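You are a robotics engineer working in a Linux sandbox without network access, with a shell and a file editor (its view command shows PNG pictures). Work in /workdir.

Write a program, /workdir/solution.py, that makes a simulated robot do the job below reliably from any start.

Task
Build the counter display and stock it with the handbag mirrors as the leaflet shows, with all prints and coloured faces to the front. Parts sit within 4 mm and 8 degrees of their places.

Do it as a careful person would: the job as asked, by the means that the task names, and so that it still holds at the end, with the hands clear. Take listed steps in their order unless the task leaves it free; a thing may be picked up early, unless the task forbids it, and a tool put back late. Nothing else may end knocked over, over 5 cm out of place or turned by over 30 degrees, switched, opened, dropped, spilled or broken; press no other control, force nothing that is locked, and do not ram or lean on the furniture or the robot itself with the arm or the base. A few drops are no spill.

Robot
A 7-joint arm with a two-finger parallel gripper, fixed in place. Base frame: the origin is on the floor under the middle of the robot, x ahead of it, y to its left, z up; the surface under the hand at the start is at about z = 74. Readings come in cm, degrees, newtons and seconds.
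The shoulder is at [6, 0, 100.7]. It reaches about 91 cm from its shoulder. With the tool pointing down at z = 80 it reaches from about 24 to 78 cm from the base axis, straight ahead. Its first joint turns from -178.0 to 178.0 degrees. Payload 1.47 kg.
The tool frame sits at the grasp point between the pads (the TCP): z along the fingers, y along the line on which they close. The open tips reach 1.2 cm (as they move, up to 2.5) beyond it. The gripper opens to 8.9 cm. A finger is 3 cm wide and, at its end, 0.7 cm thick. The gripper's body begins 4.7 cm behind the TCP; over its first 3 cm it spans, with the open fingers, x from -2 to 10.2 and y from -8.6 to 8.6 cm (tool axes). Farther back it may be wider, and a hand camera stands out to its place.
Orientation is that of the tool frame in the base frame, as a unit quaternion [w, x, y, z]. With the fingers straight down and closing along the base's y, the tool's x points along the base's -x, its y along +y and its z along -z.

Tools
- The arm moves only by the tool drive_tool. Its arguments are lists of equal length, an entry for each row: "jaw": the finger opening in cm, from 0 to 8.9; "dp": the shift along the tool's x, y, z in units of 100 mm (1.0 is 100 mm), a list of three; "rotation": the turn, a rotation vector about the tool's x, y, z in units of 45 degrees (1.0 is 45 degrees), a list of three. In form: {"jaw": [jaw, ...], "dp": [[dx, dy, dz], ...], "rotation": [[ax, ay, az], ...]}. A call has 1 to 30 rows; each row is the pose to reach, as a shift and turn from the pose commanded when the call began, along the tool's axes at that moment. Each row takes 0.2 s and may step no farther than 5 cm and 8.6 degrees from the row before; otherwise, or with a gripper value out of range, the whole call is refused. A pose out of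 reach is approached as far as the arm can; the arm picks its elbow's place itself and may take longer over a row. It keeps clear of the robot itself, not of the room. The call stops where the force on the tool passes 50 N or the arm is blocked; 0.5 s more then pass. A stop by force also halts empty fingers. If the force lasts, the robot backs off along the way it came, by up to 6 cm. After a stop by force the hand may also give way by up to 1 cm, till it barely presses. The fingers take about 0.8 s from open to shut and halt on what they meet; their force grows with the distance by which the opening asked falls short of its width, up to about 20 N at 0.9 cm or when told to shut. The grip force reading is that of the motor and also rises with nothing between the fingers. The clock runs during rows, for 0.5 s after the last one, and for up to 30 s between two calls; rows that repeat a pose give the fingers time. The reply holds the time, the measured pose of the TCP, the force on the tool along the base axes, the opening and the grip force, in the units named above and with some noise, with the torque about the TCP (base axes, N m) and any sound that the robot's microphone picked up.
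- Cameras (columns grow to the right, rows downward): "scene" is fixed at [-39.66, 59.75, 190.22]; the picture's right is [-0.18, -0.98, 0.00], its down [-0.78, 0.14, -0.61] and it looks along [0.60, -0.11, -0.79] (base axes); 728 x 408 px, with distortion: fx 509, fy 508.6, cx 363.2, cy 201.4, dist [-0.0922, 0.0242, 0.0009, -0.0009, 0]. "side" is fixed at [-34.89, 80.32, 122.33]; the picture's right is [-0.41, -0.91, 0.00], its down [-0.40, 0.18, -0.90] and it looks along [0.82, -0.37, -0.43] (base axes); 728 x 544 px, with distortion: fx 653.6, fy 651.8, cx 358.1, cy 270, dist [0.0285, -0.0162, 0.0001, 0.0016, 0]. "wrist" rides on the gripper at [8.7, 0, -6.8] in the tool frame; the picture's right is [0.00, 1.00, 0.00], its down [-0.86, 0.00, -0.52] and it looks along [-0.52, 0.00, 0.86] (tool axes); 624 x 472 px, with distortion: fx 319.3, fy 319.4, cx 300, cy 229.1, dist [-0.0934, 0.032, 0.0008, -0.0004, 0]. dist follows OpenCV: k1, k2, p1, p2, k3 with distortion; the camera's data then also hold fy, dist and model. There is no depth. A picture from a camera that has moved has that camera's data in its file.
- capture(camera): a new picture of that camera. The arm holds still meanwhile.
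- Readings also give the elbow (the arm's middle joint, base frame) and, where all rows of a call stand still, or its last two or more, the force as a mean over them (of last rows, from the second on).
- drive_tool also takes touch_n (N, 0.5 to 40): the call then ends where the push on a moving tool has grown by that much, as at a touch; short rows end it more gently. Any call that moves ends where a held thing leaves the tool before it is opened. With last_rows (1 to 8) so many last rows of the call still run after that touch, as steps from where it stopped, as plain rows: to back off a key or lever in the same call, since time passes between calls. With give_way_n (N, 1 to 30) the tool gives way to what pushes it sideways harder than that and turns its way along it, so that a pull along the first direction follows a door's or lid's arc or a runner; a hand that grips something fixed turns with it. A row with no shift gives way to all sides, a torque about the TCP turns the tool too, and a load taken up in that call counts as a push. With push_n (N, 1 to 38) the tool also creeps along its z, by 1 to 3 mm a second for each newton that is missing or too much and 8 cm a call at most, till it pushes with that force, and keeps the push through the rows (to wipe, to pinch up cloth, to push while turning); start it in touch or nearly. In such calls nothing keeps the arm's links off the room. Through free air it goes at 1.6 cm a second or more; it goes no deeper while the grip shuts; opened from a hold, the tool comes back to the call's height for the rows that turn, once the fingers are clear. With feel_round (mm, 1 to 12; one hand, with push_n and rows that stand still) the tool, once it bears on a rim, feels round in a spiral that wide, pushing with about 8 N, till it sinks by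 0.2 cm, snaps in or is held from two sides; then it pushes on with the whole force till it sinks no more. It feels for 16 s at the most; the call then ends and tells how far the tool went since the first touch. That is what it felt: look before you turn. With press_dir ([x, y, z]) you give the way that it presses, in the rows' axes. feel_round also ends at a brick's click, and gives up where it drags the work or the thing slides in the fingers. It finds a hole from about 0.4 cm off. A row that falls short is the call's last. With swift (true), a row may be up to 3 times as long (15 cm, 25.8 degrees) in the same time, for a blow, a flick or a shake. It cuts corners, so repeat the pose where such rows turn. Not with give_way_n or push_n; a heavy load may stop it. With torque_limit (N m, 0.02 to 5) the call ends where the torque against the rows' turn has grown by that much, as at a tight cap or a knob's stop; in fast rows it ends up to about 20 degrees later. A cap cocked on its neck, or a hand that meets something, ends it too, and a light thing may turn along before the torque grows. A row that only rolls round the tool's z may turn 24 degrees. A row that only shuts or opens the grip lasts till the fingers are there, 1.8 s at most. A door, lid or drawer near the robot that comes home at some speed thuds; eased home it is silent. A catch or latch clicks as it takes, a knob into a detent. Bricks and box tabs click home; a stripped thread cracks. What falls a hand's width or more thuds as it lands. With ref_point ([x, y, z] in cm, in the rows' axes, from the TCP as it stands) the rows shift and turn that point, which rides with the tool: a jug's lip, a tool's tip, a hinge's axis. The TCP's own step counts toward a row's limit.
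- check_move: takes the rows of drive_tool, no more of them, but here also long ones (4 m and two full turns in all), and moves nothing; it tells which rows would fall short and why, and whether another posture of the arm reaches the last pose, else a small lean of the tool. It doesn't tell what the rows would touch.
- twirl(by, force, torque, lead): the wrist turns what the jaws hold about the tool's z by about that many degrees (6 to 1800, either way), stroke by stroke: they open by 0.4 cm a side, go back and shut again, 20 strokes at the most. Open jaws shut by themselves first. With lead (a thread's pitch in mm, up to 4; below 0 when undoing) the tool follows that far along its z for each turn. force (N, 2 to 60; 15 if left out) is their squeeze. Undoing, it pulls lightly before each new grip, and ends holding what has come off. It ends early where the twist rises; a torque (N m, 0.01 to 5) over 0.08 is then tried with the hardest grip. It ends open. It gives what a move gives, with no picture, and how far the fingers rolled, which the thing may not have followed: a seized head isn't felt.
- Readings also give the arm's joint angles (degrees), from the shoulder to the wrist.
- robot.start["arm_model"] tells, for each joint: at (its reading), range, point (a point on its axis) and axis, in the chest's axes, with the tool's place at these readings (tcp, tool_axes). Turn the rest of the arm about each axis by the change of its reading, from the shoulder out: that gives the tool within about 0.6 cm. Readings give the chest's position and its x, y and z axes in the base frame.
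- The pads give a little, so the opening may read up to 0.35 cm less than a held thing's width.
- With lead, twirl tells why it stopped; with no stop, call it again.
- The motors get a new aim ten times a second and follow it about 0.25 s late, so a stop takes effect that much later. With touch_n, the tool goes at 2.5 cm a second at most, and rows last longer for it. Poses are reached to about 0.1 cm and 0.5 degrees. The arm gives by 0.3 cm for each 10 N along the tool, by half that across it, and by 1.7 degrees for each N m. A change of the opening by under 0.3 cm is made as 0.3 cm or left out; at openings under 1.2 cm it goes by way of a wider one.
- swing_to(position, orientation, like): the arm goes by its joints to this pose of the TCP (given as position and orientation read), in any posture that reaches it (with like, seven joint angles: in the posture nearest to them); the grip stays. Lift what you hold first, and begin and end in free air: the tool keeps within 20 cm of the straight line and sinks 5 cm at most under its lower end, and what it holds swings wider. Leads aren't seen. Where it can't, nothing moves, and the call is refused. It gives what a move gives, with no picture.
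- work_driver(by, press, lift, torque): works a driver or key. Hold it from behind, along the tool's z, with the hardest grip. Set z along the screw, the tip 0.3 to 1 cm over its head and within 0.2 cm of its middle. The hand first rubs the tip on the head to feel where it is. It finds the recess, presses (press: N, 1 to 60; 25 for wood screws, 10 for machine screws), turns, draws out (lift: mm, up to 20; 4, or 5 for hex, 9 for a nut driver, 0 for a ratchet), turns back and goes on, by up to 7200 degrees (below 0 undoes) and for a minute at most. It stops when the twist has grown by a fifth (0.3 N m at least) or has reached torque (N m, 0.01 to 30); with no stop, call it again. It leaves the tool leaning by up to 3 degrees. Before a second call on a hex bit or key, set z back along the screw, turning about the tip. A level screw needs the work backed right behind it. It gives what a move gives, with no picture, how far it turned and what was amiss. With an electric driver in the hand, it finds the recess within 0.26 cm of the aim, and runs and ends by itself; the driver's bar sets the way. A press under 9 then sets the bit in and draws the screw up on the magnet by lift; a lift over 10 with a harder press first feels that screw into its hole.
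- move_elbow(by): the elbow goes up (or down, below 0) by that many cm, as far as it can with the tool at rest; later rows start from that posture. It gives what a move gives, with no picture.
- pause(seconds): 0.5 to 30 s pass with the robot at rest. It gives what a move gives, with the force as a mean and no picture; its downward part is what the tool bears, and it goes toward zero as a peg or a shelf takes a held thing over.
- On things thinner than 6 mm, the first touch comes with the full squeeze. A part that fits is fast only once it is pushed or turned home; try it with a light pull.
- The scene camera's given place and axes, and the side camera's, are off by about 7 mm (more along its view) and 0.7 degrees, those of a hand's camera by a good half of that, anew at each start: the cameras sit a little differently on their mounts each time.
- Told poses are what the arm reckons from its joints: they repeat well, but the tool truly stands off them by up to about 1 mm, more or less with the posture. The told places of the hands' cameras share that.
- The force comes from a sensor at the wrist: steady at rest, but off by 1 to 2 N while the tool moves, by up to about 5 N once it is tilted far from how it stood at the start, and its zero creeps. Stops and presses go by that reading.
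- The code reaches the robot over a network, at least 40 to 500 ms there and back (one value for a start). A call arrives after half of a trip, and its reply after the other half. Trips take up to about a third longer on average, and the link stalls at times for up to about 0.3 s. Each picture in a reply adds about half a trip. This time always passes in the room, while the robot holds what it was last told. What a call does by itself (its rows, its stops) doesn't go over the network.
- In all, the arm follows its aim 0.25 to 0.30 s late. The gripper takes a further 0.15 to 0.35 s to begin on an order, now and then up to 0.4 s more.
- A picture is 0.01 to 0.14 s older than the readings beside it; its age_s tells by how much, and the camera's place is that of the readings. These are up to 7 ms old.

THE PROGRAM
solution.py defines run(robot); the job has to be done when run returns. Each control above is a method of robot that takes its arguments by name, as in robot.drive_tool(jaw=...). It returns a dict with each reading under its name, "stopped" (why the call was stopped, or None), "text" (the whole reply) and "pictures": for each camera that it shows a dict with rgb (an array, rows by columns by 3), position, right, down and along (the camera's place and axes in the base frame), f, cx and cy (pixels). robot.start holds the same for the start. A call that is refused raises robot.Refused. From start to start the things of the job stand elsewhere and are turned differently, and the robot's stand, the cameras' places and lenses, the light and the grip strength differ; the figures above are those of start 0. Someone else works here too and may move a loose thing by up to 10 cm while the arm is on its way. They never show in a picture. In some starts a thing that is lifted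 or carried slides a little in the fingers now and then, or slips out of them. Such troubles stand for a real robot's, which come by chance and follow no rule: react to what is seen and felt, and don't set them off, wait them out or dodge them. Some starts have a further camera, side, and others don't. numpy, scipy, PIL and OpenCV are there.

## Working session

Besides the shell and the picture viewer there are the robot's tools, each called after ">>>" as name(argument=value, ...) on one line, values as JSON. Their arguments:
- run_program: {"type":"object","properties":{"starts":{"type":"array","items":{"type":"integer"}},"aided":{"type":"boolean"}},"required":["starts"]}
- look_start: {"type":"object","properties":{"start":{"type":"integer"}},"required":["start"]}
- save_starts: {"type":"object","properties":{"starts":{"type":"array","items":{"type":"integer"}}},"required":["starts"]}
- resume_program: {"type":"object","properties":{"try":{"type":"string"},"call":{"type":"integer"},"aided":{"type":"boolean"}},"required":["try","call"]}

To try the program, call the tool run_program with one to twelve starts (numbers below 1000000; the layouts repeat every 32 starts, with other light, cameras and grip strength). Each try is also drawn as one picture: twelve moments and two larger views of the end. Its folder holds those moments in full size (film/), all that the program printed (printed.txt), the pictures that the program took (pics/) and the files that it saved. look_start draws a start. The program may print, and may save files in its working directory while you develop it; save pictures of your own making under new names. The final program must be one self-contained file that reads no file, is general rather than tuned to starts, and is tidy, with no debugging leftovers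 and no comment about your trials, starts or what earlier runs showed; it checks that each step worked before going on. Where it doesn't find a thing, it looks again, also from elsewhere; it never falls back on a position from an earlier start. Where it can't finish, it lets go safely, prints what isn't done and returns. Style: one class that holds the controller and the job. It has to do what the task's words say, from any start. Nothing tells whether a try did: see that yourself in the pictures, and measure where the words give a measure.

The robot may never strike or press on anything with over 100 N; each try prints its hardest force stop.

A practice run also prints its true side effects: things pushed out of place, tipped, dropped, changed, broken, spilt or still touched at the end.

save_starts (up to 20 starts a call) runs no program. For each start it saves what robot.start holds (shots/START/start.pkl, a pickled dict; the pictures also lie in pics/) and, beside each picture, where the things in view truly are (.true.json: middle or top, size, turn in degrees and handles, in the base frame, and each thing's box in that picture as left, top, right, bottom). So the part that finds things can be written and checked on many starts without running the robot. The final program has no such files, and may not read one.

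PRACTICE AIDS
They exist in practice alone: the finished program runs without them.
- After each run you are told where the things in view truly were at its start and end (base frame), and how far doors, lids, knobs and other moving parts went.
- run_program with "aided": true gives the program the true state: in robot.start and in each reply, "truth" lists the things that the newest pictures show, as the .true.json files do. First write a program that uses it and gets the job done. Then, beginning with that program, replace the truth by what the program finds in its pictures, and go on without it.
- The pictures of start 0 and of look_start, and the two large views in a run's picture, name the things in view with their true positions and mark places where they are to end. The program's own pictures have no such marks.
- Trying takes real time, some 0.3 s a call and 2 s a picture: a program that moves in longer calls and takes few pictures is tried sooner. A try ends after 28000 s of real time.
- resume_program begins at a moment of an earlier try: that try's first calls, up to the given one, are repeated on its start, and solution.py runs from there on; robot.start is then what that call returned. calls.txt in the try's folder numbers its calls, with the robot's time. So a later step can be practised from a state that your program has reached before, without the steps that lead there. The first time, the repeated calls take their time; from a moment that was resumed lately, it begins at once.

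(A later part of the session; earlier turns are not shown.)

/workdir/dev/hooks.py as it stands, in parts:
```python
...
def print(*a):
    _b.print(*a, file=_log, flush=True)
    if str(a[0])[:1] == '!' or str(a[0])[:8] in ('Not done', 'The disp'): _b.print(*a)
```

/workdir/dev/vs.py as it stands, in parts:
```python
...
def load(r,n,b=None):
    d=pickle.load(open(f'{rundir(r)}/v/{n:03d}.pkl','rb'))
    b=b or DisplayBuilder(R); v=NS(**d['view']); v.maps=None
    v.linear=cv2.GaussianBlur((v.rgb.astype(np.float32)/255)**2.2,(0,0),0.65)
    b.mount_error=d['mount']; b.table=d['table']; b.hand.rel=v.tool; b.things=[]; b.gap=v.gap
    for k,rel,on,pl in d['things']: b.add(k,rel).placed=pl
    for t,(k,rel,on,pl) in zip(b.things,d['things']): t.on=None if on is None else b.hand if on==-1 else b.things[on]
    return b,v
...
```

>>> run_program(starts=[148,149,150,151,152,153,154,155,156,157,158,159])

```text
start 148: the program ran to its end; ended at 928 s after 528 calls; force stops 0; side effects: none; picture: runs/030_start148/film.png
truly, at the start (base frame, cm): display base middle [43.2, -1.0, 75.0], turned 88.0 degrees; stepped side middle [59.0, 32.3, 80.4], turned -102.0 degrees; sign post middle [59.2, 37.9, 84.3], turned 78.0 degrees; stepped side middle [58.0, 27.4, 80.4], turned -102.0 degrees; sign post middle [64.5, 40.0, 84.3], turned 78.0 degrees; slotted step middle [31.6, -29.3, 74.9], turned -91.0 degrees; slotted step middle [37.7, -32.5, 74.9], turned -89.0 degrees; slotted step middle [46.9, -31.4, 74.9], turned -87.0 degrees; header sign middle [66.6, -28.8, 76.7], turned 101.0 degrees; price ticket middle [58.2, -32.4, 76.5], turned -84.0 degrees; handbag mirror middle [33.1, 36.5, 77.6], turned -78.0 degrees; handbag mirror middle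 [37.2, 37.4, 77.6], turned -78.0 degrees; handbag mirror middle [41.3, 38.2, 77.6], turned -78.0 degrees; handbag mirror middle [38.7, 30.0, 77.6], turned -78.0 degrees; handbag mirror middle [42.8, 30.9, 77.6], turned -78.0 degrees; handbag mirror middle [34.6, 29.2, 77.6], turned -78.0 degrees
truly, at the end (base frame, cm): display base middle [43.2, -1.0, 75.0], turned 88.0 degrees; stepped side middle [43.7, 10.2, 80.1], turned 88.0 degrees; sign post middle [35.0, -9.2, 84.4], turned -2.0 degrees; stepped side middle [42.9, -12.2, 80.1], turned 88.0 degrees; sign post middle [35.6, 7.8, 84.4], turned 58.0 degrees; slotted step middle [39.2, -0.9, 85.0], turned -92.0 degrees; slotted step middle [47.4, -1.1, 79.0], turned 88.0 degrees; slotted step middle [43.4, -1.0, 82.0], turned -92.0 degrees; header sign middle [35.3, -0.6, 93.9], turned 88.0 degrees; price ticket middle [51.4, -1.3, 76.8], turned 88.0 degrees; handbag mirror middle [43.7, 5.7, 84.7], turned 88.0 degrees; handbag mirror middle [43.2, -7.7, 84.7], turned 88.0 degrees; handbag mirror middle [39.0, -7.6, 87.7], turned 88.0 degrees; handbag mirror middle [39.5, 5.8, 87.7], turned 88.0 degrees; handbag mirror middle [43.4, -0.9, 84.7], turned 89.0 degrees; handbag mirror middle [39.2, -0.8, 87.7], turned 88.0 degrees
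The display is built and stocked.

start 149: the program ran to its end; ended at 1225 s after 684 calls; force stops 0; side effects: none; picture: runs/030_start149/film.png
truly, at the start (base frame, cm): display base middle [49.8, 0.7, 75.0], turned -29.0 degrees; stepped side middle [53.9, 31.9, 80.4], turned -76.0 degrees; sign post middle [51.6, 36.9, 84.3], turned 104.0 degrees; stepped side middle [55.2, 27.0, 80.4], turned -76.0 degrees; sign post middle [55.5, 41.2, 84.3], turned 104.0 degrees; slotted step middle [28.9, -0.1, 74.9], turned 93.0 degrees; slotted step middle [31.1, -29.9, 74.9], turned -87.0 degrees; slotted step middle [40.9, -33.2, 74.9], turned -95.0 degrees; header sign middle [65.2, -26.2, 76.7], turned -83.0 degrees; price ticket middle [50.4, -33.9, 76.5], turned -78.0 degrees; handbag mirror middle [30.8, 39.0, 77.6], turned -100.0 degrees; handbag mirror middle [35.0, 38.2, 77.6], turned -100.0 degrees; handbag mirror middle [39.1, 37.5, 77.6], turned -100.0 degrees; handbag mirror middle [33.7, 30.9, 77.6], turned -100.0 degrees; handbag mirror middle [37.8, 30.1, 77.6], turned -100.0 degrees; handbag mirror middle [29.5, 31.6, 77.6], turned -100.0 degrees
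truly, at the end (base frame, cm): display base middle [49.8, 0.7, 75.0], turned -29.0 degrees; stepped side middle [59.6, -4.7, 80.1], turned -29.0 degrees; sign post middle [46.1, 11.8, 84.4], turned -71.0 degrees; stepped side middle [40.0, 6.0, 80.1], turned -29.0 degrees; sign post middle [61.0, 3.6, 84.4], turned 1.0 degrees; slotted step middle [51.9, 4.4, 85.0], turned 151.0 degrees; slotted step middle [49.9, 0.7, 82.0], turned 151.0 degrees; slotted step middle [47.9, -3.0, 79.0], turned -29.0 degrees; header sign middle [53.4, 7.2, 93.9], turned -25.0 degrees; price ticket middle [45.9, -6.5, 76.8], turned -29.0 degrees; handbag mirror middle [52.0, 4.3, 87.7], turned -29.0 degrees; handbag mirror middle [57.9, 1.1, 87.7], turned -29.0 degrees; handbag mirror middle [46.1, 7.6, 87.7], turned -29.0 degrees; handbag mirror middle [44.1, 4.0, 84.7], turned -29.0 degrees; handbag mirror middle [50.0, 0.7, 84.7], turned -28.0 degrees; handbag mirror middle [55.8, -2.5, 84.7], turned -29.0 degrees
Left post: the post slipped out of the fingers.
Price ticket: the ticket slipped out of the fingers.
Pink mirror of the middle row: the pink slipped out of the fingers.
The display is built and stocked.

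start 150: the program ran to its end; ended at 1000 s after 624 calls; force stops 0; side effects: none; picture: runs/030_start150/film.png
truly, at the start (base frame, cm): display base middle [50.6, 11.6, 75.0], turned -6.0 degrees; stepped side middle [60.3, 34.4, 80.4], turned -87.0 degrees; sign post middle [59.0, 39.8, 84.3], turned 93.0 degrees; stepped side middle [60.5, 29.4, 80.4], turned -87.0 degrees; sign post middle [63.7, 43.2, 84.3], turned 93.0 degrees; slotted step middle [33.6, -25.9, 74.9], turned -87.0 degrees; slotted step middle [41.4, -25.1, 74.9], turned -95.0 degrees; slotted step middle [54.2, -3.9, 74.9], turned -177.0 degrees; header sign middle [65.8, -19.0, 76.7], turned 87.0 degrees; price ticket middle [54.1, -24.5, 76.5], turned -82.0 degrees; handbag mirror middle [33.7, 44.7, 77.6], turned -86.0 degrees; handbag mirror middle [37.9, 45.0, 77.6], turned -86.0 degrees; handbag mirror middle [42.1, 45.3, 77.6], turned -86.0 degrees; handbag mirror middle [38.5, 37.5, 77.6], turned -86.0 degrees; handbag mirror middle [42.6, 37.8, 77.6], turned -86.0 degrees; handbag mirror middle [34.3, 37.2, 77.6], turned -86.0 degrees
truly, at the end (base frame, cm): display base middle [50.6, 11.6, 75.0], turned -6.0 degrees; stepped side middle [61.7, 10.5, 80.1], turned -6.0 degrees; sign post middle [42.9, 20.4, 84.4], turned 54.0 degrees; stepped side middle [39.4, 12.8, 80.1], turned -6.0 degrees; sign post middle [59.8, 18.7, 84.4], turned -36.0 degrees; slotted step middle [50.6, 11.7, 82.0], turned -6.0 degrees; slotted step middle [50.1, 7.5, 79.0], turned -6.0 degrees; slotted step middle [51.0, 15.8, 85.0], turned 174.0 degrees; header sign middle [51.4, 19.5, 93.9], turned -6.0 degrees; price ticket middle [49.7, 3.4, 76.8], turned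 -6.0 degrees; handbag mirror middle [51.1, 15.8, 87.7], turned -6.0 degrees; handbag mirror middle [57.7, 15.2, 87.7], turned -6.0 degrees; handbag mirror middle [50.5, 11.7, 84.7], turned -5.0 degrees; handbag mirror middle [44.0, 12.4, 84.7], turned -6.0 degrees; handbag mirror middle [56.8, 6.9, 81.7], turned -6.0 degrees; handbag mirror middle [57.2, 10.9, 84.7], turned -6.0 degrees
Right side: the side does not go in.
The display is built and stocked.

start 151: the program ran to its end; ended at 1032 s after 559 calls; force stops 0; side effects: none; picture: runs/030_start151/film.png
truly, at the start (base frame, cm): display base middle [45.7, 5.3, 75.0], turned -10.0 degrees; stepped side middle [58.0, 32.6, 80.4], turned -97.0 degrees; sign post middle [57.6, 38.2, 84.3], turned 83.0 degrees; stepped side middle [57.4, 27.7, 80.4], turned -97.0 degrees; sign post middle [62.7, 40.8, 84.3], turned 83.0 degrees; slotted step middle [25.6, -17.2, 74.9], turned 93.0 degrees; slotted step middle [34.2, -28.5, 74.9], turned -90.0 degrees; slotted step middle [40.7, -26.1, 74.9], turned -89.0 degrees; header sign middle [61.6, -25.2, 76.7], turned 102.0 degrees; price ticket middle [49.3, -20.5, 76.5], turned -94.0 degrees; handbag mirror middle [27.8, 42.4, 77.6], turned -87.0 degrees; handbag mirror middle [32.0, 42.7, 77.6], turned -87.0 degrees; handbag mirror middle [36.2, 42.9, 77.6], turned -87.0 degrees; handbag mirror middle [32.4, 35.2, 77.6], turned -87.0 degrees; handbag mirror middle [36.6, 35.5, 77.6], turned -87.0 degrees; handbag mirror middle [28.2, 35.0, 77.6], turned -87.0 degrees
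truly, at the end (base frame, cm): display base middle [45.7, 5.3, 75.0], turned -10.0 degrees; stepped side middle [56.8, 3.2, 80.1], turned -10.0 degrees; sign post middle [38.8, 14.6, 84.4], turned -100.0 degrees; stepped side middle [34.7, 7.2, 80.1], turned -10.0 degrees; sign post middle [55.5, 11.6, 84.4], turned -10.0 degrees; slotted step middle [46.5, 9.3, 85.0], turned -10.0 degrees; slotted step middle [45.8, 5.1, 82.0], turned -10.0 degrees; slotted step middle [45.0, 1.0, 79.0], turned -10.0 degrees; header sign middle [47.2, 13.1, 93.9], turned -10.0 degrees; price ticket middle [44.2, -2.8, 76.8], turned -10.0 degrees; handbag mirror middle [46.6, 9.2, 87.7], turned -11.0 degrees; handbag mirror middle [53.1, 8.0, 87.7], turned -10.0 degrees; handbag mirror middle [40.0, 10.4, 87.7], turned -10.0 degrees; handbag mirror middle [39.2, 6.3, 84.7], turned -10.0 degrees; handbag mirror middle [45.8, 5.1, 84.7], turned -10.0 degrees; handbag mirror middle [52.4, 3.9, 84.7], turned -10.0 degrees
Bottom step: the step is not where it was.
The display is built and stocked.

start 152: the program ran to its end; ended at 1012 s after 559 calls; force stops 0; side effects: none; picture: runs/030_start152/film.png
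truly, at the start (base frame, cm): display base middle [43.5, 44.7, 75.0], turned 55.0 degrees; stepped side middle [33.4, 67.3, 80.4], turned -49.0 degrees; sign post middle [29.0, 70.8, 84.3], turned 131.0 degrees; stepped side middle [36.6, 63.5, 80.4], turned -49.0 degrees; sign post middle [30.6, 76.4, 84.3], turned 131.0 degrees; slotted step middle [45.0, 12.0, 74.9], turned -34.0 degrees; slotted step middle [57.1, 12.1, 74.9], turned -48.0 degrees; slotted step middle [63.1, 19.8, 74.9], turned -46.0 degrees; header sign middle [69.4, 32.2, 77.2], turned -30.0 degrees; price ticket middle [67.1, 28.1, 76.5], turned -30.0 degrees; handbag mirror middle [5.9, 61.2, 77.6], turned -45.0 degrees; handbag mirror middle [8.9, 64.2, 77.6], turned -45.0 degrees; handbag mirror middle [11.9, 67.2, 77.6], turned -45.0 degrees; handbag mirror middle [14.2, 58.9, 77.6], turned -45.0 degrees; handbag mirror middle [17.2, 61.9, 77.6], turned -45.0 degrees; handbag mirror middle [11.2, 55.9, 77.6], turned -45.0 degrees
truly, at the end (base frame, cm): display base middle [43.5, 44.7, 75.0], turned 55.0 degrees; stepped side middle [50.0, 54.0, 80.1], turned 55.0 degrees; sign post middle [32.1, 42.4, 84.4], turned 25.0 degrees; stepped side middle [37.1, 35.6, 80.1], turned 55.0 degrees; sign post middle [41.9, 56.3, 84.4], turned -125.0 degrees; slotted step middle [47.0, 42.5, 79.0], turned 55.0 degrees; slotted step middle [43.5, 44.9, 82.0], turned 55.0 degrees; slotted step middle [40.2, 47.3, 85.0], turned 55.0 degrees; header sign middle [37.0, 49.4, 93.9], turned 55.0 degrees; price ticket middle [50.2, 40.1, 76.8], turned 55.0 degrees; handbag mirror middle [40.2, 47.3, 87.7], turned 55.0 degrees; handbag mirror middle [44.0, 52.9, 87.7], turned 56.0 degrees; handbag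 mirror middle [36.4, 41.8, 87.7], turned 54.0 degrees; handbag mirror middle [39.7, 39.5, 84.7], turned 55.0 degrees; handbag mirror middle [43.6, 44.9, 84.7], turned 55.0 degrees; handbag mirror middle [47.5, 50.4, 84.7], turned 55.0 degrees
Bottom step: the step is not where it was.
The display is built and stocked.

start 153: the program ran to its end; ended at 844 s after 513 calls; force stops 0; side effects: none; picture: runs/030_start153/film.png
truly, at the start (base frame, cm): display base middle [44.3, 33.6, 75.0], turned 30.0 degrees; stepped side middle [32.6, 58.5, 80.4], turned -65.0 degrees; sign post middle [29.4, 63.1, 84.3], turned 115.0 degrees; stepped side middle [34.7, 54.0, 80.4], turned -65.0 degrees; sign post middle [32.4, 68.0, 84.3], turned 115.0 degrees; slotted step middle [52.0, 0.5, 74.9], turned -46.0 degrees; slotted step middle [62.3, 1.7, 74.9], turned -46.0 degrees; slotted step middle [63.8, 9.3, 74.9], turned -40.0 degrees; header sign middle [64.5, 39.7, 76.7], turned 135.0 degrees; price ticket middle [77.1, 14.0, 76.5], turned -7.0 degrees; handbag mirror middle [9.5, 48.0, 77.6], turned -39.0 degrees; handbag mirror middle [12.1, 51.2, 77.6], turned -39.0 degrees; handbag mirror middle [14.8, 54.5, 77.6], turned -39.0 degrees; handbag mirror middle [17.9, 46.5, 77.6], turned -39.0 degrees; handbag mirror middle [20.6, 49.7, 77.6], turned -39.0 degrees; handbag mirror middle [15.3, 43.2, 77.6], turned -39.0 degrees
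truly, at the end (base frame, cm): display base middle [44.3, 33.6, 75.0], turned 30.0 degrees; stepped side middle [54.1, 39.2, 80.1], turned 30.0 degrees; sign post middle [33.0, 36.3, 84.4], turned 90.0 degrees; stepped side middle [34.6, 28.1, 80.1], turned 30.0 degrees; sign post middle [47.7, 44.7, 84.4], turned 90.0 degrees; slotted step middle [46.5, 30.1, 79.0], turned -150.0 degrees; slotted step middle [42.4, 37.2, 85.0], turned -150.0 degrees; slotted step middle [44.4, 33.6, 82.0], turned -150.0 degrees; header sign middle [40.4, 40.5, 93.9], turned 30.0 degrees; price ticket middle [48.4, 26.6, 76.8], turned 30.0 degrees; handbag mirror middle [42.5, 37.2, 87.7], turned 30.0 degrees; handbag mirror middle [48.2, 40.6, 87.7], turned 30.0 degrees; handbag mirror middle [36.6, 33.9, 87.7], turned 29.0 degrees; handbag mirror middle [38.7, 30.3, 84.7], turned 30.0 degrees; handbag mirror middle [44.5, 33.6, 84.7], turned 30.0 degrees; handbag mirror middle [50.3, 36.9, 84.7], turned 30.0 degrees
The display is built and stocked.

start 154: the program ran to its end; ended at 774 s after 482 calls; force stops 0; side effects: none; picture: runs/030_start154/film.png
truly, at the start (base frame, cm): display base middle [42.4, 42.1, 75.0], turned -137.0 degrees; stepped side middle [36.1, 66.4, 80.4], turned -29.0 degrees; sign post middle [30.8, 68.2, 84.3], turned 151.0 degrees; stepped side middle [40.5, 64.0, 80.4], turned -29.0 degrees; sign post middle [30.4, 74.0, 84.3], turned 151.0 degrees; slotted step middle [52.9, 8.4, 74.9], turned -46.0 degrees; slotted step middle [59.9, 11.6, 74.9], turned -46.0 degrees; slotted step middle [65.4, 15.5, 74.9], turned -47.0 degrees; header sign middle [66.9, 32.1, 77.2], turned -45.0 degrees; price ticket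 middle [63.6, 28.8, 76.5], turned -45.0 degrees; handbag mirror middle [7.6, 54.3, 77.6], turned -41.0 degrees; handbag mirror middle [10.3, 57.5, 77.6], turned -41.0 degrees; handbag mirror middle [13.1, 60.6, 77.6], turned -41.0 degrees; handbag mirror middle [16.0, 52.5, 77.6], turned -41.0 degrees; handbag mirror middle [18.7, 55.7, 77.6], turned -41.0 degrees; handbag mirror middle [13.2, 49.4, 77.6], turned -41.0 degrees
truly, at the end (base frame, cm): display base middle [42.4, 42.1, 75.0], turned -137.0 degrees; stepped side middle [34.2, 34.5, 80.1], turned -137.0 degrees; sign post middle [54.1, 42.1, 84.4], turned 43.0 degrees; stepped side middle [50.6, 49.8, 80.1], turned -137.0 degrees; sign post middle [41.6, 30.5, 84.4], turned -107.0 degrees; slotted step middle [39.6, 45.2, 79.0], turned 43.0 degrees; slotted step middle [42.5, 42.2, 82.0], turned -137.0 degrees; slotted step middle [45.3, 39.1, 85.0], turned 43.0 degrees; header sign middle [47.8, 36.3, 93.9], turned -137.0 degrees; price ticket middle [36.8, 48.1, 76.8], turned -137.0 degrees; handbag mirror middle [45.3, 39.1, 87.7], turned -137.0 degrees; handbag mirror middle [40.4, 34.5, 87.7], turned -137.0 degrees; handbag mirror middle [50.2, 43.7, 87.7], turned -137.0 degrees; handbag mirror middle [47.4, 46.8, 84.7], turned -137.0 degrees; handbag mirror middle [42.5, 42.2, 84.7], turned -137.0 degrees; handbag mirror middle [37.5, 37.7, 84.7], turned -137.0 degrees
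The display is built and stocked.

start 155: the program ran to its end; ended at 1062 s after 628 calls; force stops 0; side effects: none; picture: runs/030_start155/film.png
truly, at the start (base frame, cm): display base middle [58.4, 6.6, 75.0], turned 87.0 degrees; stepped side middle [57.2, 37.2, 80.4], turned -110.0 degrees; sign post middle [58.2, 42.7, 84.3], turned 70.0 degrees; stepped side middle [55.4, 32.6, 80.4], turned -110.0 degrees; sign post middle [63.8, 44.1, 84.3], turned 70.0 degrees; slotted step middle [32.9, -28.2, 74.9], turned -93.0 degrees; slotted step middle [39.1, -25.5, 74.9], turned -90.0 degrees; slotted step middle [46.2, -27.0, 74.9], turned -85.0 degrees; header sign middle [68.6, -19.7, 76.7], turned -87.0 degrees; price ticket middle [54.9, -23.7, 76.5], turned -82.0 degrees; handbag mirror middle [34.0, 40.7, 77.6], turned -89.0 degrees; handbag mirror middle [38.2, 40.7, 77.6], turned -89.0 degrees; handbag mirror middle [42.4, 40.8, 77.6], turned -89.0 degrees; handbag mirror middle [38.3, 33.2, 77.6], turned -89.0 degrees; handbag mirror middle [42.5, 33.3, 77.6], turned -89.0 degrees; handbag mirror middle [34.1, 33.2, 77.6], turned -89.0 degrees
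truly, at the end (base frame, cm): display base middle [58.4, 6.6, 75.0], turned 87.0 degrees; stepped side middle [59.0, 17.8, 80.1], turned 87.0 degrees; sign post middle [49.8, -1.4, 84.4], turned 147.0 degrees; stepped side middle [57.7, -4.6, 80.1], turned 87.0 degrees; sign post middle [50.8, 15.6, 84.4], turned -55.0 degrees; slotted step middle [58.3, 6.7, 82.0], turned 87.0 degrees; slotted step middle [54.0, 6.9, 85.0], turned -93.0 degrees; slotted step middle [62.4, 6.4, 79.0], turned -93.0 degrees; header sign middle [50.3, 7.2, 93.9], turned 87.0 degrees; price ticket middle [66.5, 6.2, 76.8], turned 86.0 degrees; handbag mirror middle [54.0, 7.0, 87.7], turned 87.0 degrees; handbag mirror middle [54.4, 13.6, 87.7], turned 87.0 degrees; handbag mirror middle [53.6, 0.2, 87.7], turned 86.0 degrees; handbag mirror middle [62.4, 6.4, 81.7], turned 87.0 degrees; handbag mirror middle [62.8, 13.1, 81.7], turned 87.0 degrees; handbag mirror middle [58.6, 13.4, 84.7], turned 87.0 degrees
Middle step: the step slipped out of the fingers.
Yellow mirror of the bottom row: the yellow slipped out of the fingers.
The display is built and stocked.

start 156: the program ran to its end; ended at 890 s after 495 calls; force stops 0; side effects: none; picture: runs/030_start156/film.png
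truly, at the start (base frame, cm): display base middle [44.1, 4.2, 75.0], turned -92.0 degrees; stepped side middle [62.6, 35.5, 80.4], turned -93.0 degrees; sign post middle [61.9, 41.1, 84.3], turned 87.0 degrees; stepped side middle [62.3, 30.6, 80.4], turned -93.0 degrees; sign post middle [66.9, 44.0, 84.3], turned 87.0 degrees; slotted step middle [31.9, -27.0, 74.9], turned -84.0 degrees; slotted step middle [40.4, -24.7, 74.9], turned -90.0 degrees; slotted step middle [46.5, -25.2, 74.9], turned -92.0 degrees; header sign middle [65.4, -23.3, 76.7], turned 90.0 degrees; price ticket middle [53.3, -23.4, 76.5], turned -84.0 degrees; handbag mirror middle [33.8, 45.2, 77.6], turned -81.0 degrees; handbag mirror middle [38.0, 45.8, 77.6], turned -81.0 degrees; handbag mirror middle [42.1, 46.5, 77.6], turned -81.0 degrees; handbag mirror middle [39.1, 38.4, 77.6], turned -81.0 degrees; handbag mirror middle [43.3, 39.1, 77.6], turned -81.0 degrees; handbag mirror middle [35.0, 37.8, 77.6], turned -81.0 degrees
truly, at the end (base frame, cm): display base middle [44.1, 4.2, 75.0], turned -92.0 degrees; stepped side middle [43.7, -6.9, 80.1], turned -92.0 degrees; sign post middle [52.4, 12.4, 84.4], turned -92.0 degrees; stepped side middle [44.6, 15.5, 80.1], turned -92.0 degrees; sign post middle [51.8, -4.6, 84.4], turned 88.0 degrees; slotted step middle [39.9, 4.5, 79.0], turned 88.0 degrees; slotted step middle [44.1, 4.3, 82.0], turned -92.0 degrees; slotted step middle [48.3, 4.2, 85.0], turned 88.0 degrees; header sign middle [52.1, 3.9, 93.9], turned -93.0 degrees; price ticket middle [35.9, 4.6, 76.8], turned -92.0 degrees; handbag mirror middle [48.2, 4.2, 87.7], turned -92.0 degrees; handbag mirror middle [48.0, -2.5, 87.7], turned -92.0 degrees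; handbag mirror middle [48.5, 10.8, 87.7], turned -93.0 degrees; handbag mirror middle [44.4, 10.9, 84.7], turned -93.0 degrees; handbag mirror middle [44.1, 4.3, 84.7], turned -92.0 degrees; handbag mirror middle [43.9, -2.4, 84.7], turned -92.0 degrees
The display is built and stocked.

start 157: the program ran to its end; ended at 903 s after 523 calls; force stops 0; side effects: none; picture: runs/030_start157/film.png
truly, at the start (base frame, cm): display base middle [36.5, 46.2, 75.0], turned -49.0 degrees; stepped side middle [21.9, 66.6, 80.4], turned -47.0 degrees; sign post middle [17.4, 69.9, 84.3], turned 133.0 degrees; stepped side middle [25.3, 62.9, 80.4], turned -47.0 degrees; sign post middle [18.8, 75.5, 84.3], turned 133.0 degrees; slotted step middle [42.8, 4.0, 74.9], turned -45.0 degrees; slotted step middle [53.4, 9.1, 74.9], turned -42.0 degrees; slotted step middle [57.4, 15.8, 74.9], turned -47.0 degrees; header sign middle [68.3, 29.8, 76.7], turned -41.0 degrees; price ticket middle [55.6, 27.5, 76.5], turned -45.0 degrees; handbag mirror middle [-6.1, 58.9, 77.6], turned -49.0 degrees; handbag mirror middle [-2.9, 61.7, 77.6], turned -49.0 degrees; handbag mirror middle [0.3, 64.4, 77.6], turned -49.0 degrees; handbag mirror middle [2.0, 56.0, 77.6], turned -49.0 degrees; handbag mirror middle [5.2, 58.7, 77.6], turned -49.0 degrees; handbag mirror middle [-1.2, 53.2, 77.6], turned -49.0 degrees
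truly, at the end (base frame, cm): display base middle [36.5, 46.2, 75.0], turned -49.0 degrees; stepped side middle [43.9, 37.8, 80.1], turned -49.0 degrees; sign post middle [36.9, 57.8, 84.4], turned -108.0 degrees; stepped side middle [29.1, 54.6, 80.1], turned -49.0 degrees; sign post middle [48.1, 45.1, 84.4], turned 131.0 degrees; slotted step middle [33.3, 43.4, 79.0], turned -48.0 degrees; slotted step middle [36.5, 46.3, 82.0], turned 131.0 degrees; slotted step middle [39.7, 49.0, 85.0], turned 132.0 degrees; header sign middle [42.4, 51.6, 93.9], turned -48.0 degrees; price ticket middle [30.4, 40.8, 76.8], turned -49.0 degrees; handbag mirror middle [39.6, 49.0, 87.7], turned -48.0 degrees; handbag mirror middle [33.3, 43.5, 81.7], turned -48.0 degrees; handbag mirror middle [35.2, 54.0, 87.7], turned -49.0 degrees; handbag mirror middle [32.1, 51.4, 84.7], turned -48.0 degrees; handbag mirror middle [37.7, 38.4, 81.7], turned -48.0 degrees; handbag mirror middle [40.8, 41.2, 84.7], turned -49.0 degrees
Top step: the step is not where it was.
The display is built and stocked.

start 158: the program ran to its end; ended at 976 s after 530 calls; force stops 0; side effects: none; picture: runs/030_start158/film.png
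truly, at the start (base frame, cm): display base middle [47.5, -11.0, 75.0], turned 92.0 degrees; stepped side middle [55.4, 15.0, 80.4], turned -105.0 degrees; sign post middle [55.8, 20.6, 84.3], turned 75.0 degrees; stepped side middle [54.1, 10.1, 80.4], turned -105.0 degrees; sign post middle [61.3, 22.4, 84.3], turned 75.0 degrees; slotted step middle [26.8, -44.0, 74.9], turned -81.0 degrees; slotted step middle [34.8, -39.5, 74.9], turned -92.0 degrees; slotted step middle [41.4, -44.3, 74.9], turned -85.0 degrees; header sign middle [61.0, -34.5, 76.7], turned -85.0 degrees; price ticket middle [48.4, -40.5, 76.5], turned -91.0 degrees; handbag mirror middle [26.6, 24.2, 77.6], turned -88.0 degrees; handbag mirror middle [30.8, 24.4, 77.6], turned -88.0 degrees; handbag mirror middle [35.0, 24.5, 77.6], turned -88.0 degrees; handbag mirror middle [31.1, 16.9, 77.6], turned -88.0 degrees; handbag mirror middle [35.2, 17.0, 77.6], turned -88.0 degrees; handbag mirror middle [26.9, 16.7, 77.6], turned -88.0 degrees
truly, at the end (base frame, cm): display base middle [47.5, -11.0, 75.0], turned 92.0 degrees; stepped side middle [47.1, 0.1, 80.1], turned 92.0 degrees; sign post middle [39.9, -19.9, 84.4], turned 152.0 degrees; stepped side middle [48.0, -22.3, 80.1], turned 92.0 degrees; sign post middle [39.2, -2.9, 84.4], turned -124.0 degrees; slotted step middle [51.8, -10.9, 79.0], turned 92.0 degrees; slotted step middle [43.4, -11.3, 85.0], turned -88.0 degrees; slotted step middle [47.6, -11.1, 82.0], turned 92.0 degrees; header sign middle [39.6, -11.4, 93.9], turned 92.0 degrees; price ticket middle [55.7, -10.8, 76.8], turned 92.0 degrees; handbag mirror middle [43.5, -11.4, 87.7], turned 92.0 degrees; handbag mirror middle [43.2, -4.6, 87.7], turned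 92.0 degrees; handbag mirror middle [43.8, -18.0, 87.7], turned 92.0 degrees; handbag mirror middle [47.9, -17.8, 84.7], turned 92.0 degrees; handbag mirror middle [47.7, -11.1, 84.7], turned 93.0 degrees; handbag mirror middle [47.4, -4.4, 84.7], turned 93.0 degrees
The display is built and stocked.

start 159: the program ran to its end; ended at 939 s after 541 calls; force stops 0; side effects: none; picture: runs/030_start159/film.png
truly, at the start (base frame, cm): display base middle [45.2, 35.0, 75.0], turned 131.0 degrees; stepped side middle [32.1, 59.2, 80.4], turned -24.0 degrees; sign post middle [26.6, 60.5, 84.3], turned 156.0 degrees; stepped side middle [36.6, 57.2, 80.4], turned -24.0 degrees; sign post middle [25.7, 66.2, 84.3], turned 156.0 degrees; slotted step middle [55.8, -4.3, 74.9], turned -40.0 degrees; slotted step middle [60.0, 2.2, 74.9], turned -39.0 degrees; slotted step middle [65.2, 9.3, 74.9], turned -48.0 degrees; header sign middle [76.7, 24.7, 76.7], turned 138.0 degrees; price ticket middle [66.4, 17.3, 76.5], turned -43.0 degrees; handbag mirror middle [8.4, 49.5, 77.6], turned -51.0 degrees; handbag mirror middle [11.6, 52.2, 77.6], turned -51.0 degrees; handbag mirror middle [14.9, 54.8, 77.6], turned -51.0 degrees; handbag mirror middle [16.4, 46.4, 77.6], turned -51.0 degrees; handbag mirror middle [19.6, 49.0, 77.6], turned -51.0 degrees; handbag mirror middle [13.1, 43.7, 77.6], turned -51.0 degrees
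truly, at the end (base frame, cm): display base middle [45.2, 35.0, 75.0], turned 131.0 degrees; stepped side middle [37.9, 43.5, 80.1], turned 131.0 degrees; sign post middle [33.7, 36.1, 84.4], turned -48.0 degrees; stepped side middle [52.7, 26.6, 80.1], turned 131.0 degrees; sign post middle [44.8, 23.3, 84.4], turned -19.0 degrees; slotted step middle [45.4, 35.1, 82.0], turned -49.0 degrees; slotted step middle [48.4, 37.8, 79.0], turned -49.0 degrees; slotted step middle [42.2, 32.3, 85.0], turned 131.0 degrees; header sign middle [39.2, 29.7, 93.9], turned 131.0 degrees; price ticket middle [51.4, 40.4, 76.8], turned 131.0 degrees; handbag mirror middle [42.2, 32.4, 87.7], turned 131.0 degrees; handbag mirror middle [37.8, 37.4, 87.7], turned 131.0 degrees; handbag mirror middle [46.6, 27.3, 87.7], turned 132.0 degrees; handbag mirror middle [49.8, 30.1, 84.7], turned 131.0 degrees; handbag mirror middle [45.4, 35.1, 84.7], turned 131.0 degrees; handbag mirror middle [41.0, 40.2, 84.7], turned 131.0 degrees
Top step: the step is not where it was.
The display is built and stocked.
```

```bash
cd /workdir && ls runs/030_start149 | head; ls runs/030_start149/pics | wc -l; cat runs/030_start149/printed.txt; grep -n -E "capture" runs/030_start149/calls.txt | head -5; head -20 runs/030_start149/calls.txt | cut -c1-250; cat dev/fronts.py; cat dev/pp.py; cat dev/last.py
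```

```text
calls.txt
film
film.png
pics
printed.txt
solution.py
344
Left post: the post slipped out of the fingers.
Price ticket: the ticket slipped out of the fingers.
Pink mirror of the middle row: the pink slipped out of the fingers.
The display is built and stocked.
6:6 8.7 s capture
8:8 11.6 s capture
11:11 14.7 s capture
13:13 17.6 s capture
16:16 20.6 s capture
1 1.9 s drive_tool
2 3.8 s swing_to
3 5.6 s swing_to
4 7.4 s swing_to
5 8.5 s drive_tool
6 8.7 s capture
7 11.4 s drive_tool
8 11.6 s capture
9 13.5 s swing_to
10 14.5 s drive_tool
11 14.7 s capture
12 17.4 s drive_tool
13 17.6 s capture
14 19.3 s swing_to
15 20.4 s drive_tool
16 20.6 s capture
17 23.4 s drive_tool
18 23.5 s capture
19 45.3 s swing_to
20 47.8 s swing_to
"""fronts.py RUN 'start:x,y,yaw ...' : rectified front views of the finished display from the last wrist pictures"""
import sys,glob,json,numpy as np,cv2
sys.path.insert(0,'/workdir/dev')
from core import frame,apply,inv,unit
ims=[]
for item in sys.argv[2].split():
    st,rest=item.split(':'); x,y,yaw=map(float,rest.split(','))
    d=glob.glob(f'/workdir/runs/{sys.argv[1]}_start{st}')[0]; B=frame(x,y,74,yaw)
    fs=sorted(glob.glob(d+'/pics/*_wrist.json'),key=lambda f:int(f.split('/')[-1].split('_')[0]))[-4:]
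    c=apply(B,[0,0,11])
    def score(f):
        j=json.load(open(f)); return unit(np.array(j['position'])-c)@(-B[:3,1])
    f=max(fs,key=score); j=json.load(open(f)); im=cv2.imread(f[:-4]+'png')
    p=np.array(j['position']); R=np.array([j['right'],j['down'],j['along']])
    z=unit(c-p); xr=unit(np.cross(z,[0,0,1.])); yd=np.cross(z,xr)
    u,v=np.meshgrid(np.arange(420)-210,np.arange(330)-165); F=11.5*np.linalg.norm(c-p)
    ray=(u[...,None]*xr+v[...,None]*yd+F*z)@R.T
    a,b=ray[...,0]/ray[...,2],ray[...,1]/ray[...,2]; r=a*a+b*b; k=j['dist']; g=1+k[0]*r+k[1]*r*r
    o=cv2.remap(im,(a*g*j['f']+j['cx']).astype('f4'),(b*g*j['fy']+j['cy']).astype('f4'),cv2.INTER_CUBIC)
    o=(255*(o/255.)**.75).astype('u1'); cv2.putText(o,st,(5,20),0,.7,(0,0,255),2); ims.append(o)
while len(ims)%3: ims.append(0*ims[0])
cv2.imwrite('/workdir/tmp/a.png',np.vstack([np.hstack(ims[i:i+3]) for i in range(0,len(ims),3)]))
import sys,glob,cv2,numpy as np
d=glob.glob(f'/workdir/runs/{sys.argv[1]}')[0]; ims=[]; sc=float(sys.argv[4]); crop=eval(sys.argv[5]) if len(sys.argv)>5 else (0,0,624,472)
for k in eval(sys.argv[2]):
    im=cv2.imread(f'{d}/pics/{k:03d}_wrist.png')[crop[1]:crop[3],crop[0]:crop[2]]; im=(255*(im/255.)**.75).astype('u1')
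    im=cv2.resize(im,None,fx=sc,fy=sc,interpolation=cv2.INTER_AREA if sc<1 else cv2.INTER_CUBIC); cv2.putText(im,str(k),(5,20),0,.7,(0,0,255),2); ims.append(im)
c=int(sys.argv[3])
while len(ims)%c: ims.append(0*ims[0])
cv2.imwrite('/workdir/tmp/a.png',np.vstack([np.hstack(ims[i:i+c]) for i in range(0,len(ims),c)]))
import sys,glob,cv2,numpy as np
ims=[]
for st in sys.argv[2].split():
    d=glob.glob(f'/workdir/runs/{sys.argv[1]}_start{st}')[0]
    fs=sorted(glob.glob(d+'/pics/*_wrist.png'),key=lambda f:int(f.split('/')[-1].split('_')[0]))
    for k in eval(sys.argv[3]):
        im=cv2.imread(fs[k]); im=(255*(im/255.)**.8).astype('u1'); cv2.putText(im,st+' '+fs[k].split('/')[-1][:3],(5,20),0,.7,(0,0,255),2)
        sc=float(sys.argv[5]) if len(sys.argv)>5 else 1
        ims.append(cv2.resize(im,None,fx=sc,fy=sc,interpolation=cv2.INTER_AREA))
c=int(sys.argv[4])
while len(ims)%c: ims.append(0*ims[0])
cv2.imwrite('/workdir/tmp/a.png',np.vstack([np.hstack(ims[i:i+c]) for i in range(0,len(ims),c)]))
```

View /workdir/runs/030_start149/film.png

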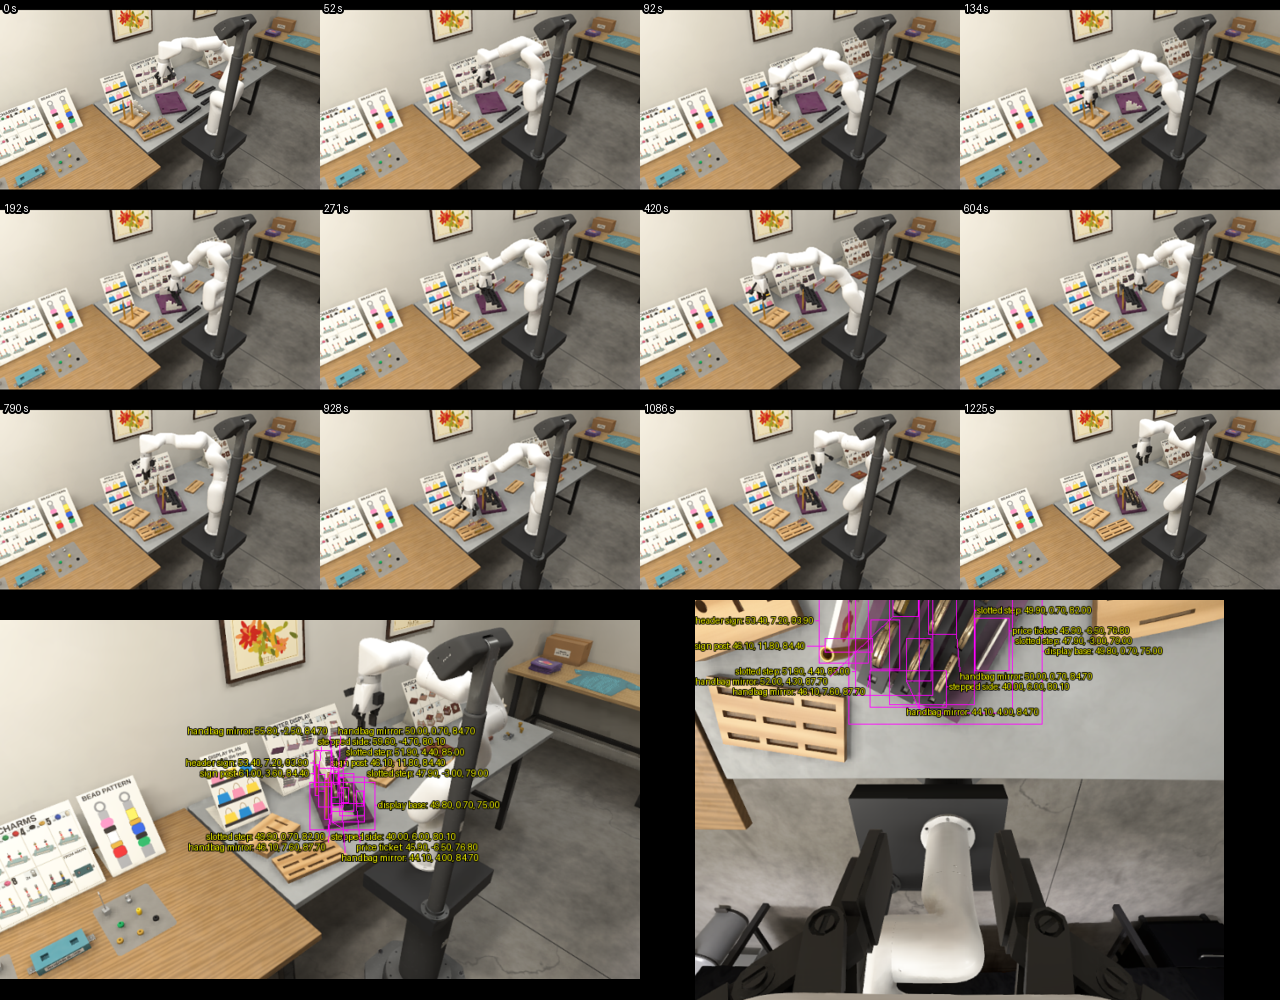

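```bash
cd /workdir && python3 dev/last.py 030 "149" "[-4,-3,-2,-1]" 2 1.0; python3 - <<'E'
import glob,json
fs=sorted(glob.glob('/workdir/runs/030_start149/pics/*_wrist.json'),key=lambda f:int(f.split('/')[-1].split('_')[0]))
for f in fs:
    j=json.load(open(f)); n=int(f.split('/')[-1].split('_')[0])
    if 200<n<420: print(n,[round(v,1) for v in j['position']],[round(v,2) for v in j['along']])
E
```

```text
203 [43.3, 34.6, 103.9] [0.5, 0.13, -0.86]
207 [43.4, 34.9, 96.8] [0.5, 0.12, -0.86]
211 [43.3, 34.9, 99.8] [0.51, 0.12, -0.85]
219 [45.7, 30.7, 103.4] [0.09, -0.46, -0.88]
223 [51.1, 16.9, 107.0] [-0.08, -0.03, -1.0]
227 [56.1, 3.0, 103.3] [-0.24, 0.41, -0.88]
231 [36.4, 5.5, 102.8] [0.38, 0.33, -0.87]
236 [53.0, 23.6, 107.1] [-0.19, -0.43, -0.88]
239 [50.0, 11.1, 110.3] [-0.09, 0.02, -1.0]
242 [46.6, -1.3, 107.1] [0.04, 0.47, -0.88]
247 [33.9, 10.3, 106.7] [0.5, 0.05, -0.87]
252 [49.6, 18.1, 100.3] [-0.11, -0.35, -0.93]
255 [50.0, 19.2, 93.5] [-0.11, -0.35, -0.93]
259 [50.1, 19.2, 96.4] [-0.11, -0.35, -0.93]
264 [52.2, 22.6, 96.2] [-0.38, -0.69, -0.62]
267 [52.2, 22.5, 92.0] [-0.37, -0.68, -0.63]
272 [53.3, 24.7, 96.5] [-0.38, -0.68, -0.63]
278 [53.6, 49.7, 103.8] [0.12, -0.51, -0.85]
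281 [53.6, 49.6, 96.8] [0.12, -0.5, -0.85]
285 [53.5, 49.7, 99.8] [0.13, -0.5, -0.85]
289 [69.8, 3.8, 103.4] [-0.52, -0.01, -0.85]
292 [69.8, 3.8, 99.1] [-0.52, -0.01, -0.85]
298 [69.8, 3.8, 104.2] [-0.52, -0.01, -0.86]
303 [52.4, -42.4, 92.9] [-0.11, 0.5, -0.86]
306 [52.3, -42.3, 85.9] [-0.11, 0.5, -0.86]
310 [52.4, -42.3, 88.5] [-0.12, 0.51, -0.85]
318 [56.8, -7.7, 103.4] [-0.27, -0.38, -0.88]
321 [50.7, -21.1, 107.0] [-0.08, 0.04, -1.0]
324 [44.2, -34.4, 103.4] [0.12, 0.45, -0.88]
327 [32.2, -18.5, 102.8] [0.5, -0.05, -0.87]
331 [58.0, -23.8, 95.5] [-0.45, -0.14, -0.88]
334 [49.0, -28.6, 98.0] [-0.04, 0.08, -1.0]
337 [39.9, -33.2, 95.5] [0.37, 0.29, -0.88]
341 [40.0, -19.4, 95.2] [0.37, -0.34, -0.87]
346 [36.7, -31.0, 90.8] [0.59, 0.22, -0.78]
349 [42.9, -28.8, 88.3] [0.59, 0.22, -0.78]
355 [42.6, -28.8, 90.8] [0.59, 0.22, -0.78]
360 [38.5, -36.5, 88.1] [0.77, 0.17, -0.62]
364 [38.8, -36.5, 84.4] [0.73, 0.16, -0.66]
369 [36.7, -37.0, 89.5] [0.73, 0.16, -0.66]
373 [52.4, -42.5, 92.9] [-0.11, 0.51, -0.85]
376 [52.4, -42.4, 85.9] [-0.1, 0.51, -0.86]
380 [52.5, -42.4, 88.4] [-0.12, 0.51, -0.85]
385 [38.2, -2.5, 92.0] [0.46, -0.25, -0.86]
388 [38.4, -2.3, 87.9] [0.45, -0.25, -0.86]
393 [38.4, -2.4, 93.5] [0.45, -0.25, -0.85]
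398 [64.3, -17.7, 93.3] [0.07, -0.52, -0.85]
401 [64.3, -17.6, 86.3] [0.06, -0.52, -0.85]
405 [64.4, -17.5, 91.2] [0.06, -0.52, -0.85]
410 [46.1, 11.9, 111.7] [0.46, -0.25, -0.85]
413 [45.9, 11.4, 107.4] [0.46, -0.24, -0.85]
418 [45.7, 11.2, 107.4] [0.47, -0.23, -0.85]
```

View /workdir/tmp/a.png

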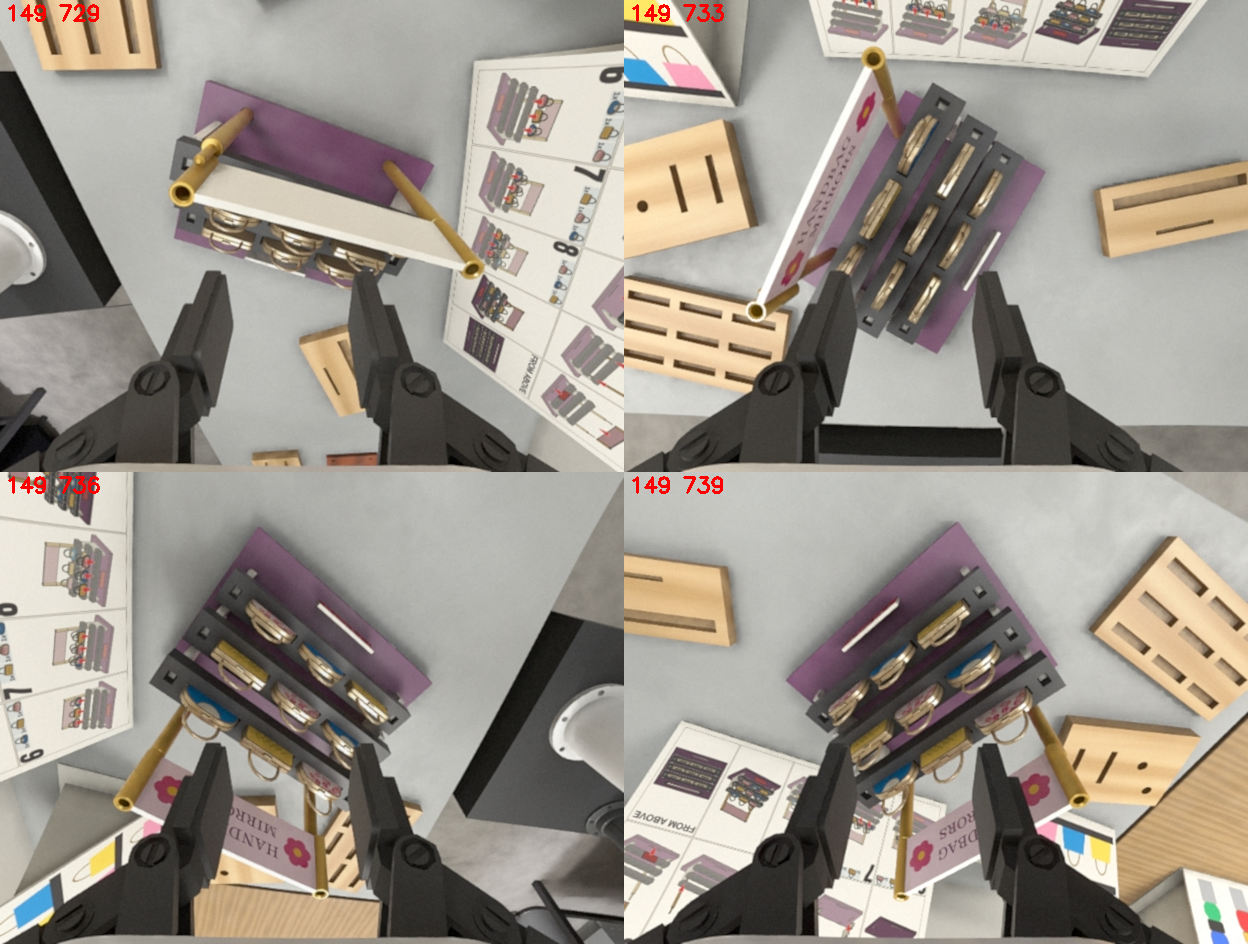

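```bash
cd /workdir && python3 - <<'E'
import glob,json
fs=sorted(glob.glob('/workdir/runs/030_start149/pics/*_wrist.json'),key=lambda f:int(f.split('/')[-1].split('_')[0]))
for f in fs:
    j=json.load(open(f)); n=int(f.split('/')[-1].split('_')[0])
    if 395<n<520: print(n,[round(v,2) for v in j['position']],[round(v,3) for v in j['along']],[round(v,3) for v in j['right']])
E
```

```text
398 [64.26, -17.7, 93.28] [0.066, -0.515, -0.855] [0.993, 0.121, 0.004]
401 [64.35, -17.65, 86.26] [0.062, -0.516, -0.855] [0.994, 0.113, 0.004]
405 [64.39, -17.54, 91.18] [0.062, -0.516, -0.854] [0.994, 0.113, 0.004]
410 [46.11, 11.86, 111.72] [0.46, -0.249, -0.853] [0.478, 0.878, 0.002]
413 [45.87, 11.44, 107.43] [0.465, -0.239, -0.853] [0.459, 0.888, 0.001]
418 [45.71, 11.23, 107.42] [0.468, -0.23, -0.853] [0.444, 0.896, 0.002]
425 [45.32, 10.99, 110.14] [0.48, -0.226, -0.848] [0.424, 0.905, -0.001]
430 [25.67, 39.98, 90.6] [0.766, -0.14, -0.628] [0.177, 0.984, -0.003]
433 [28.07, 39.56, 84.09] [0.766, -0.139, -0.628] [0.177, 0.984, -0.003]
437 [27.97, 39.56, 86.68] [0.77, -0.143, -0.622] [0.177, 0.984, -0.007]
442 [40.69, -2.38, 100.36] [0.377, 0.682, -0.627] [-0.877, 0.48, -0.005]
445 [40.72, -2.46, 96.1] [0.387, 0.7, -0.6] [-0.877, 0.48, -0.006]
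452 [39.35, -4.87, 101.06] [0.385, 0.695, -0.608] [-0.871, 0.491, 0.009]
458 [22.65, 40.54, 94.45] [0.51, -0.095, -0.855] [0.176, 0.984, -0.004]
461 [22.71, 40.44, 87.51] [0.51, -0.095, -0.855] [0.177, 0.984, -0.004]
465 [22.65, 40.53, 90.14] [0.515, -0.089, -0.852] [0.177, 0.984, 0.004]
471 [48.03, -3.16, 103.84] [0.245, 0.459, -0.854] [-0.882, 0.471, -0.0]
474 [48.04, -2.98, 99.53] [0.25, 0.457, -0.854] [-0.878, 0.479, -0.0]
479 [47.95, -2.97, 104.61] [0.254, 0.452, -0.855] [-0.878, 0.479, -0.008]
485 [26.8, 39.74, 94.5] [0.512, -0.095, -0.854] [0.176, 0.984, -0.003]
488 [26.79, 39.82, 87.46] [0.512, -0.099, -0.854] [0.185, 0.983, -0.003]
492 [26.71, 39.82, 90.12] [0.519, -0.099, -0.849] [0.176, 0.984, -0.007]
498 [53.83, -6.28, 103.85] [0.253, 0.457, -0.853] [-0.876, 0.482, -0.001]
501 [53.86, -6.64, 99.78] [0.255, 0.497, -0.829] [-0.883, 0.469, 0.009]
505 [53.85, -6.63, 99.84] [0.259, 0.492, -0.831] [-0.883, 0.47, 0.003]
509 [53.88, -6.64, 99.79] [0.259, 0.492, -0.831] [-0.883, 0.469, 0.003]
515 [53.53, -6.91, 105.0] [0.268, 0.486, -0.832] [-0.879, 0.477, -0.004]
```

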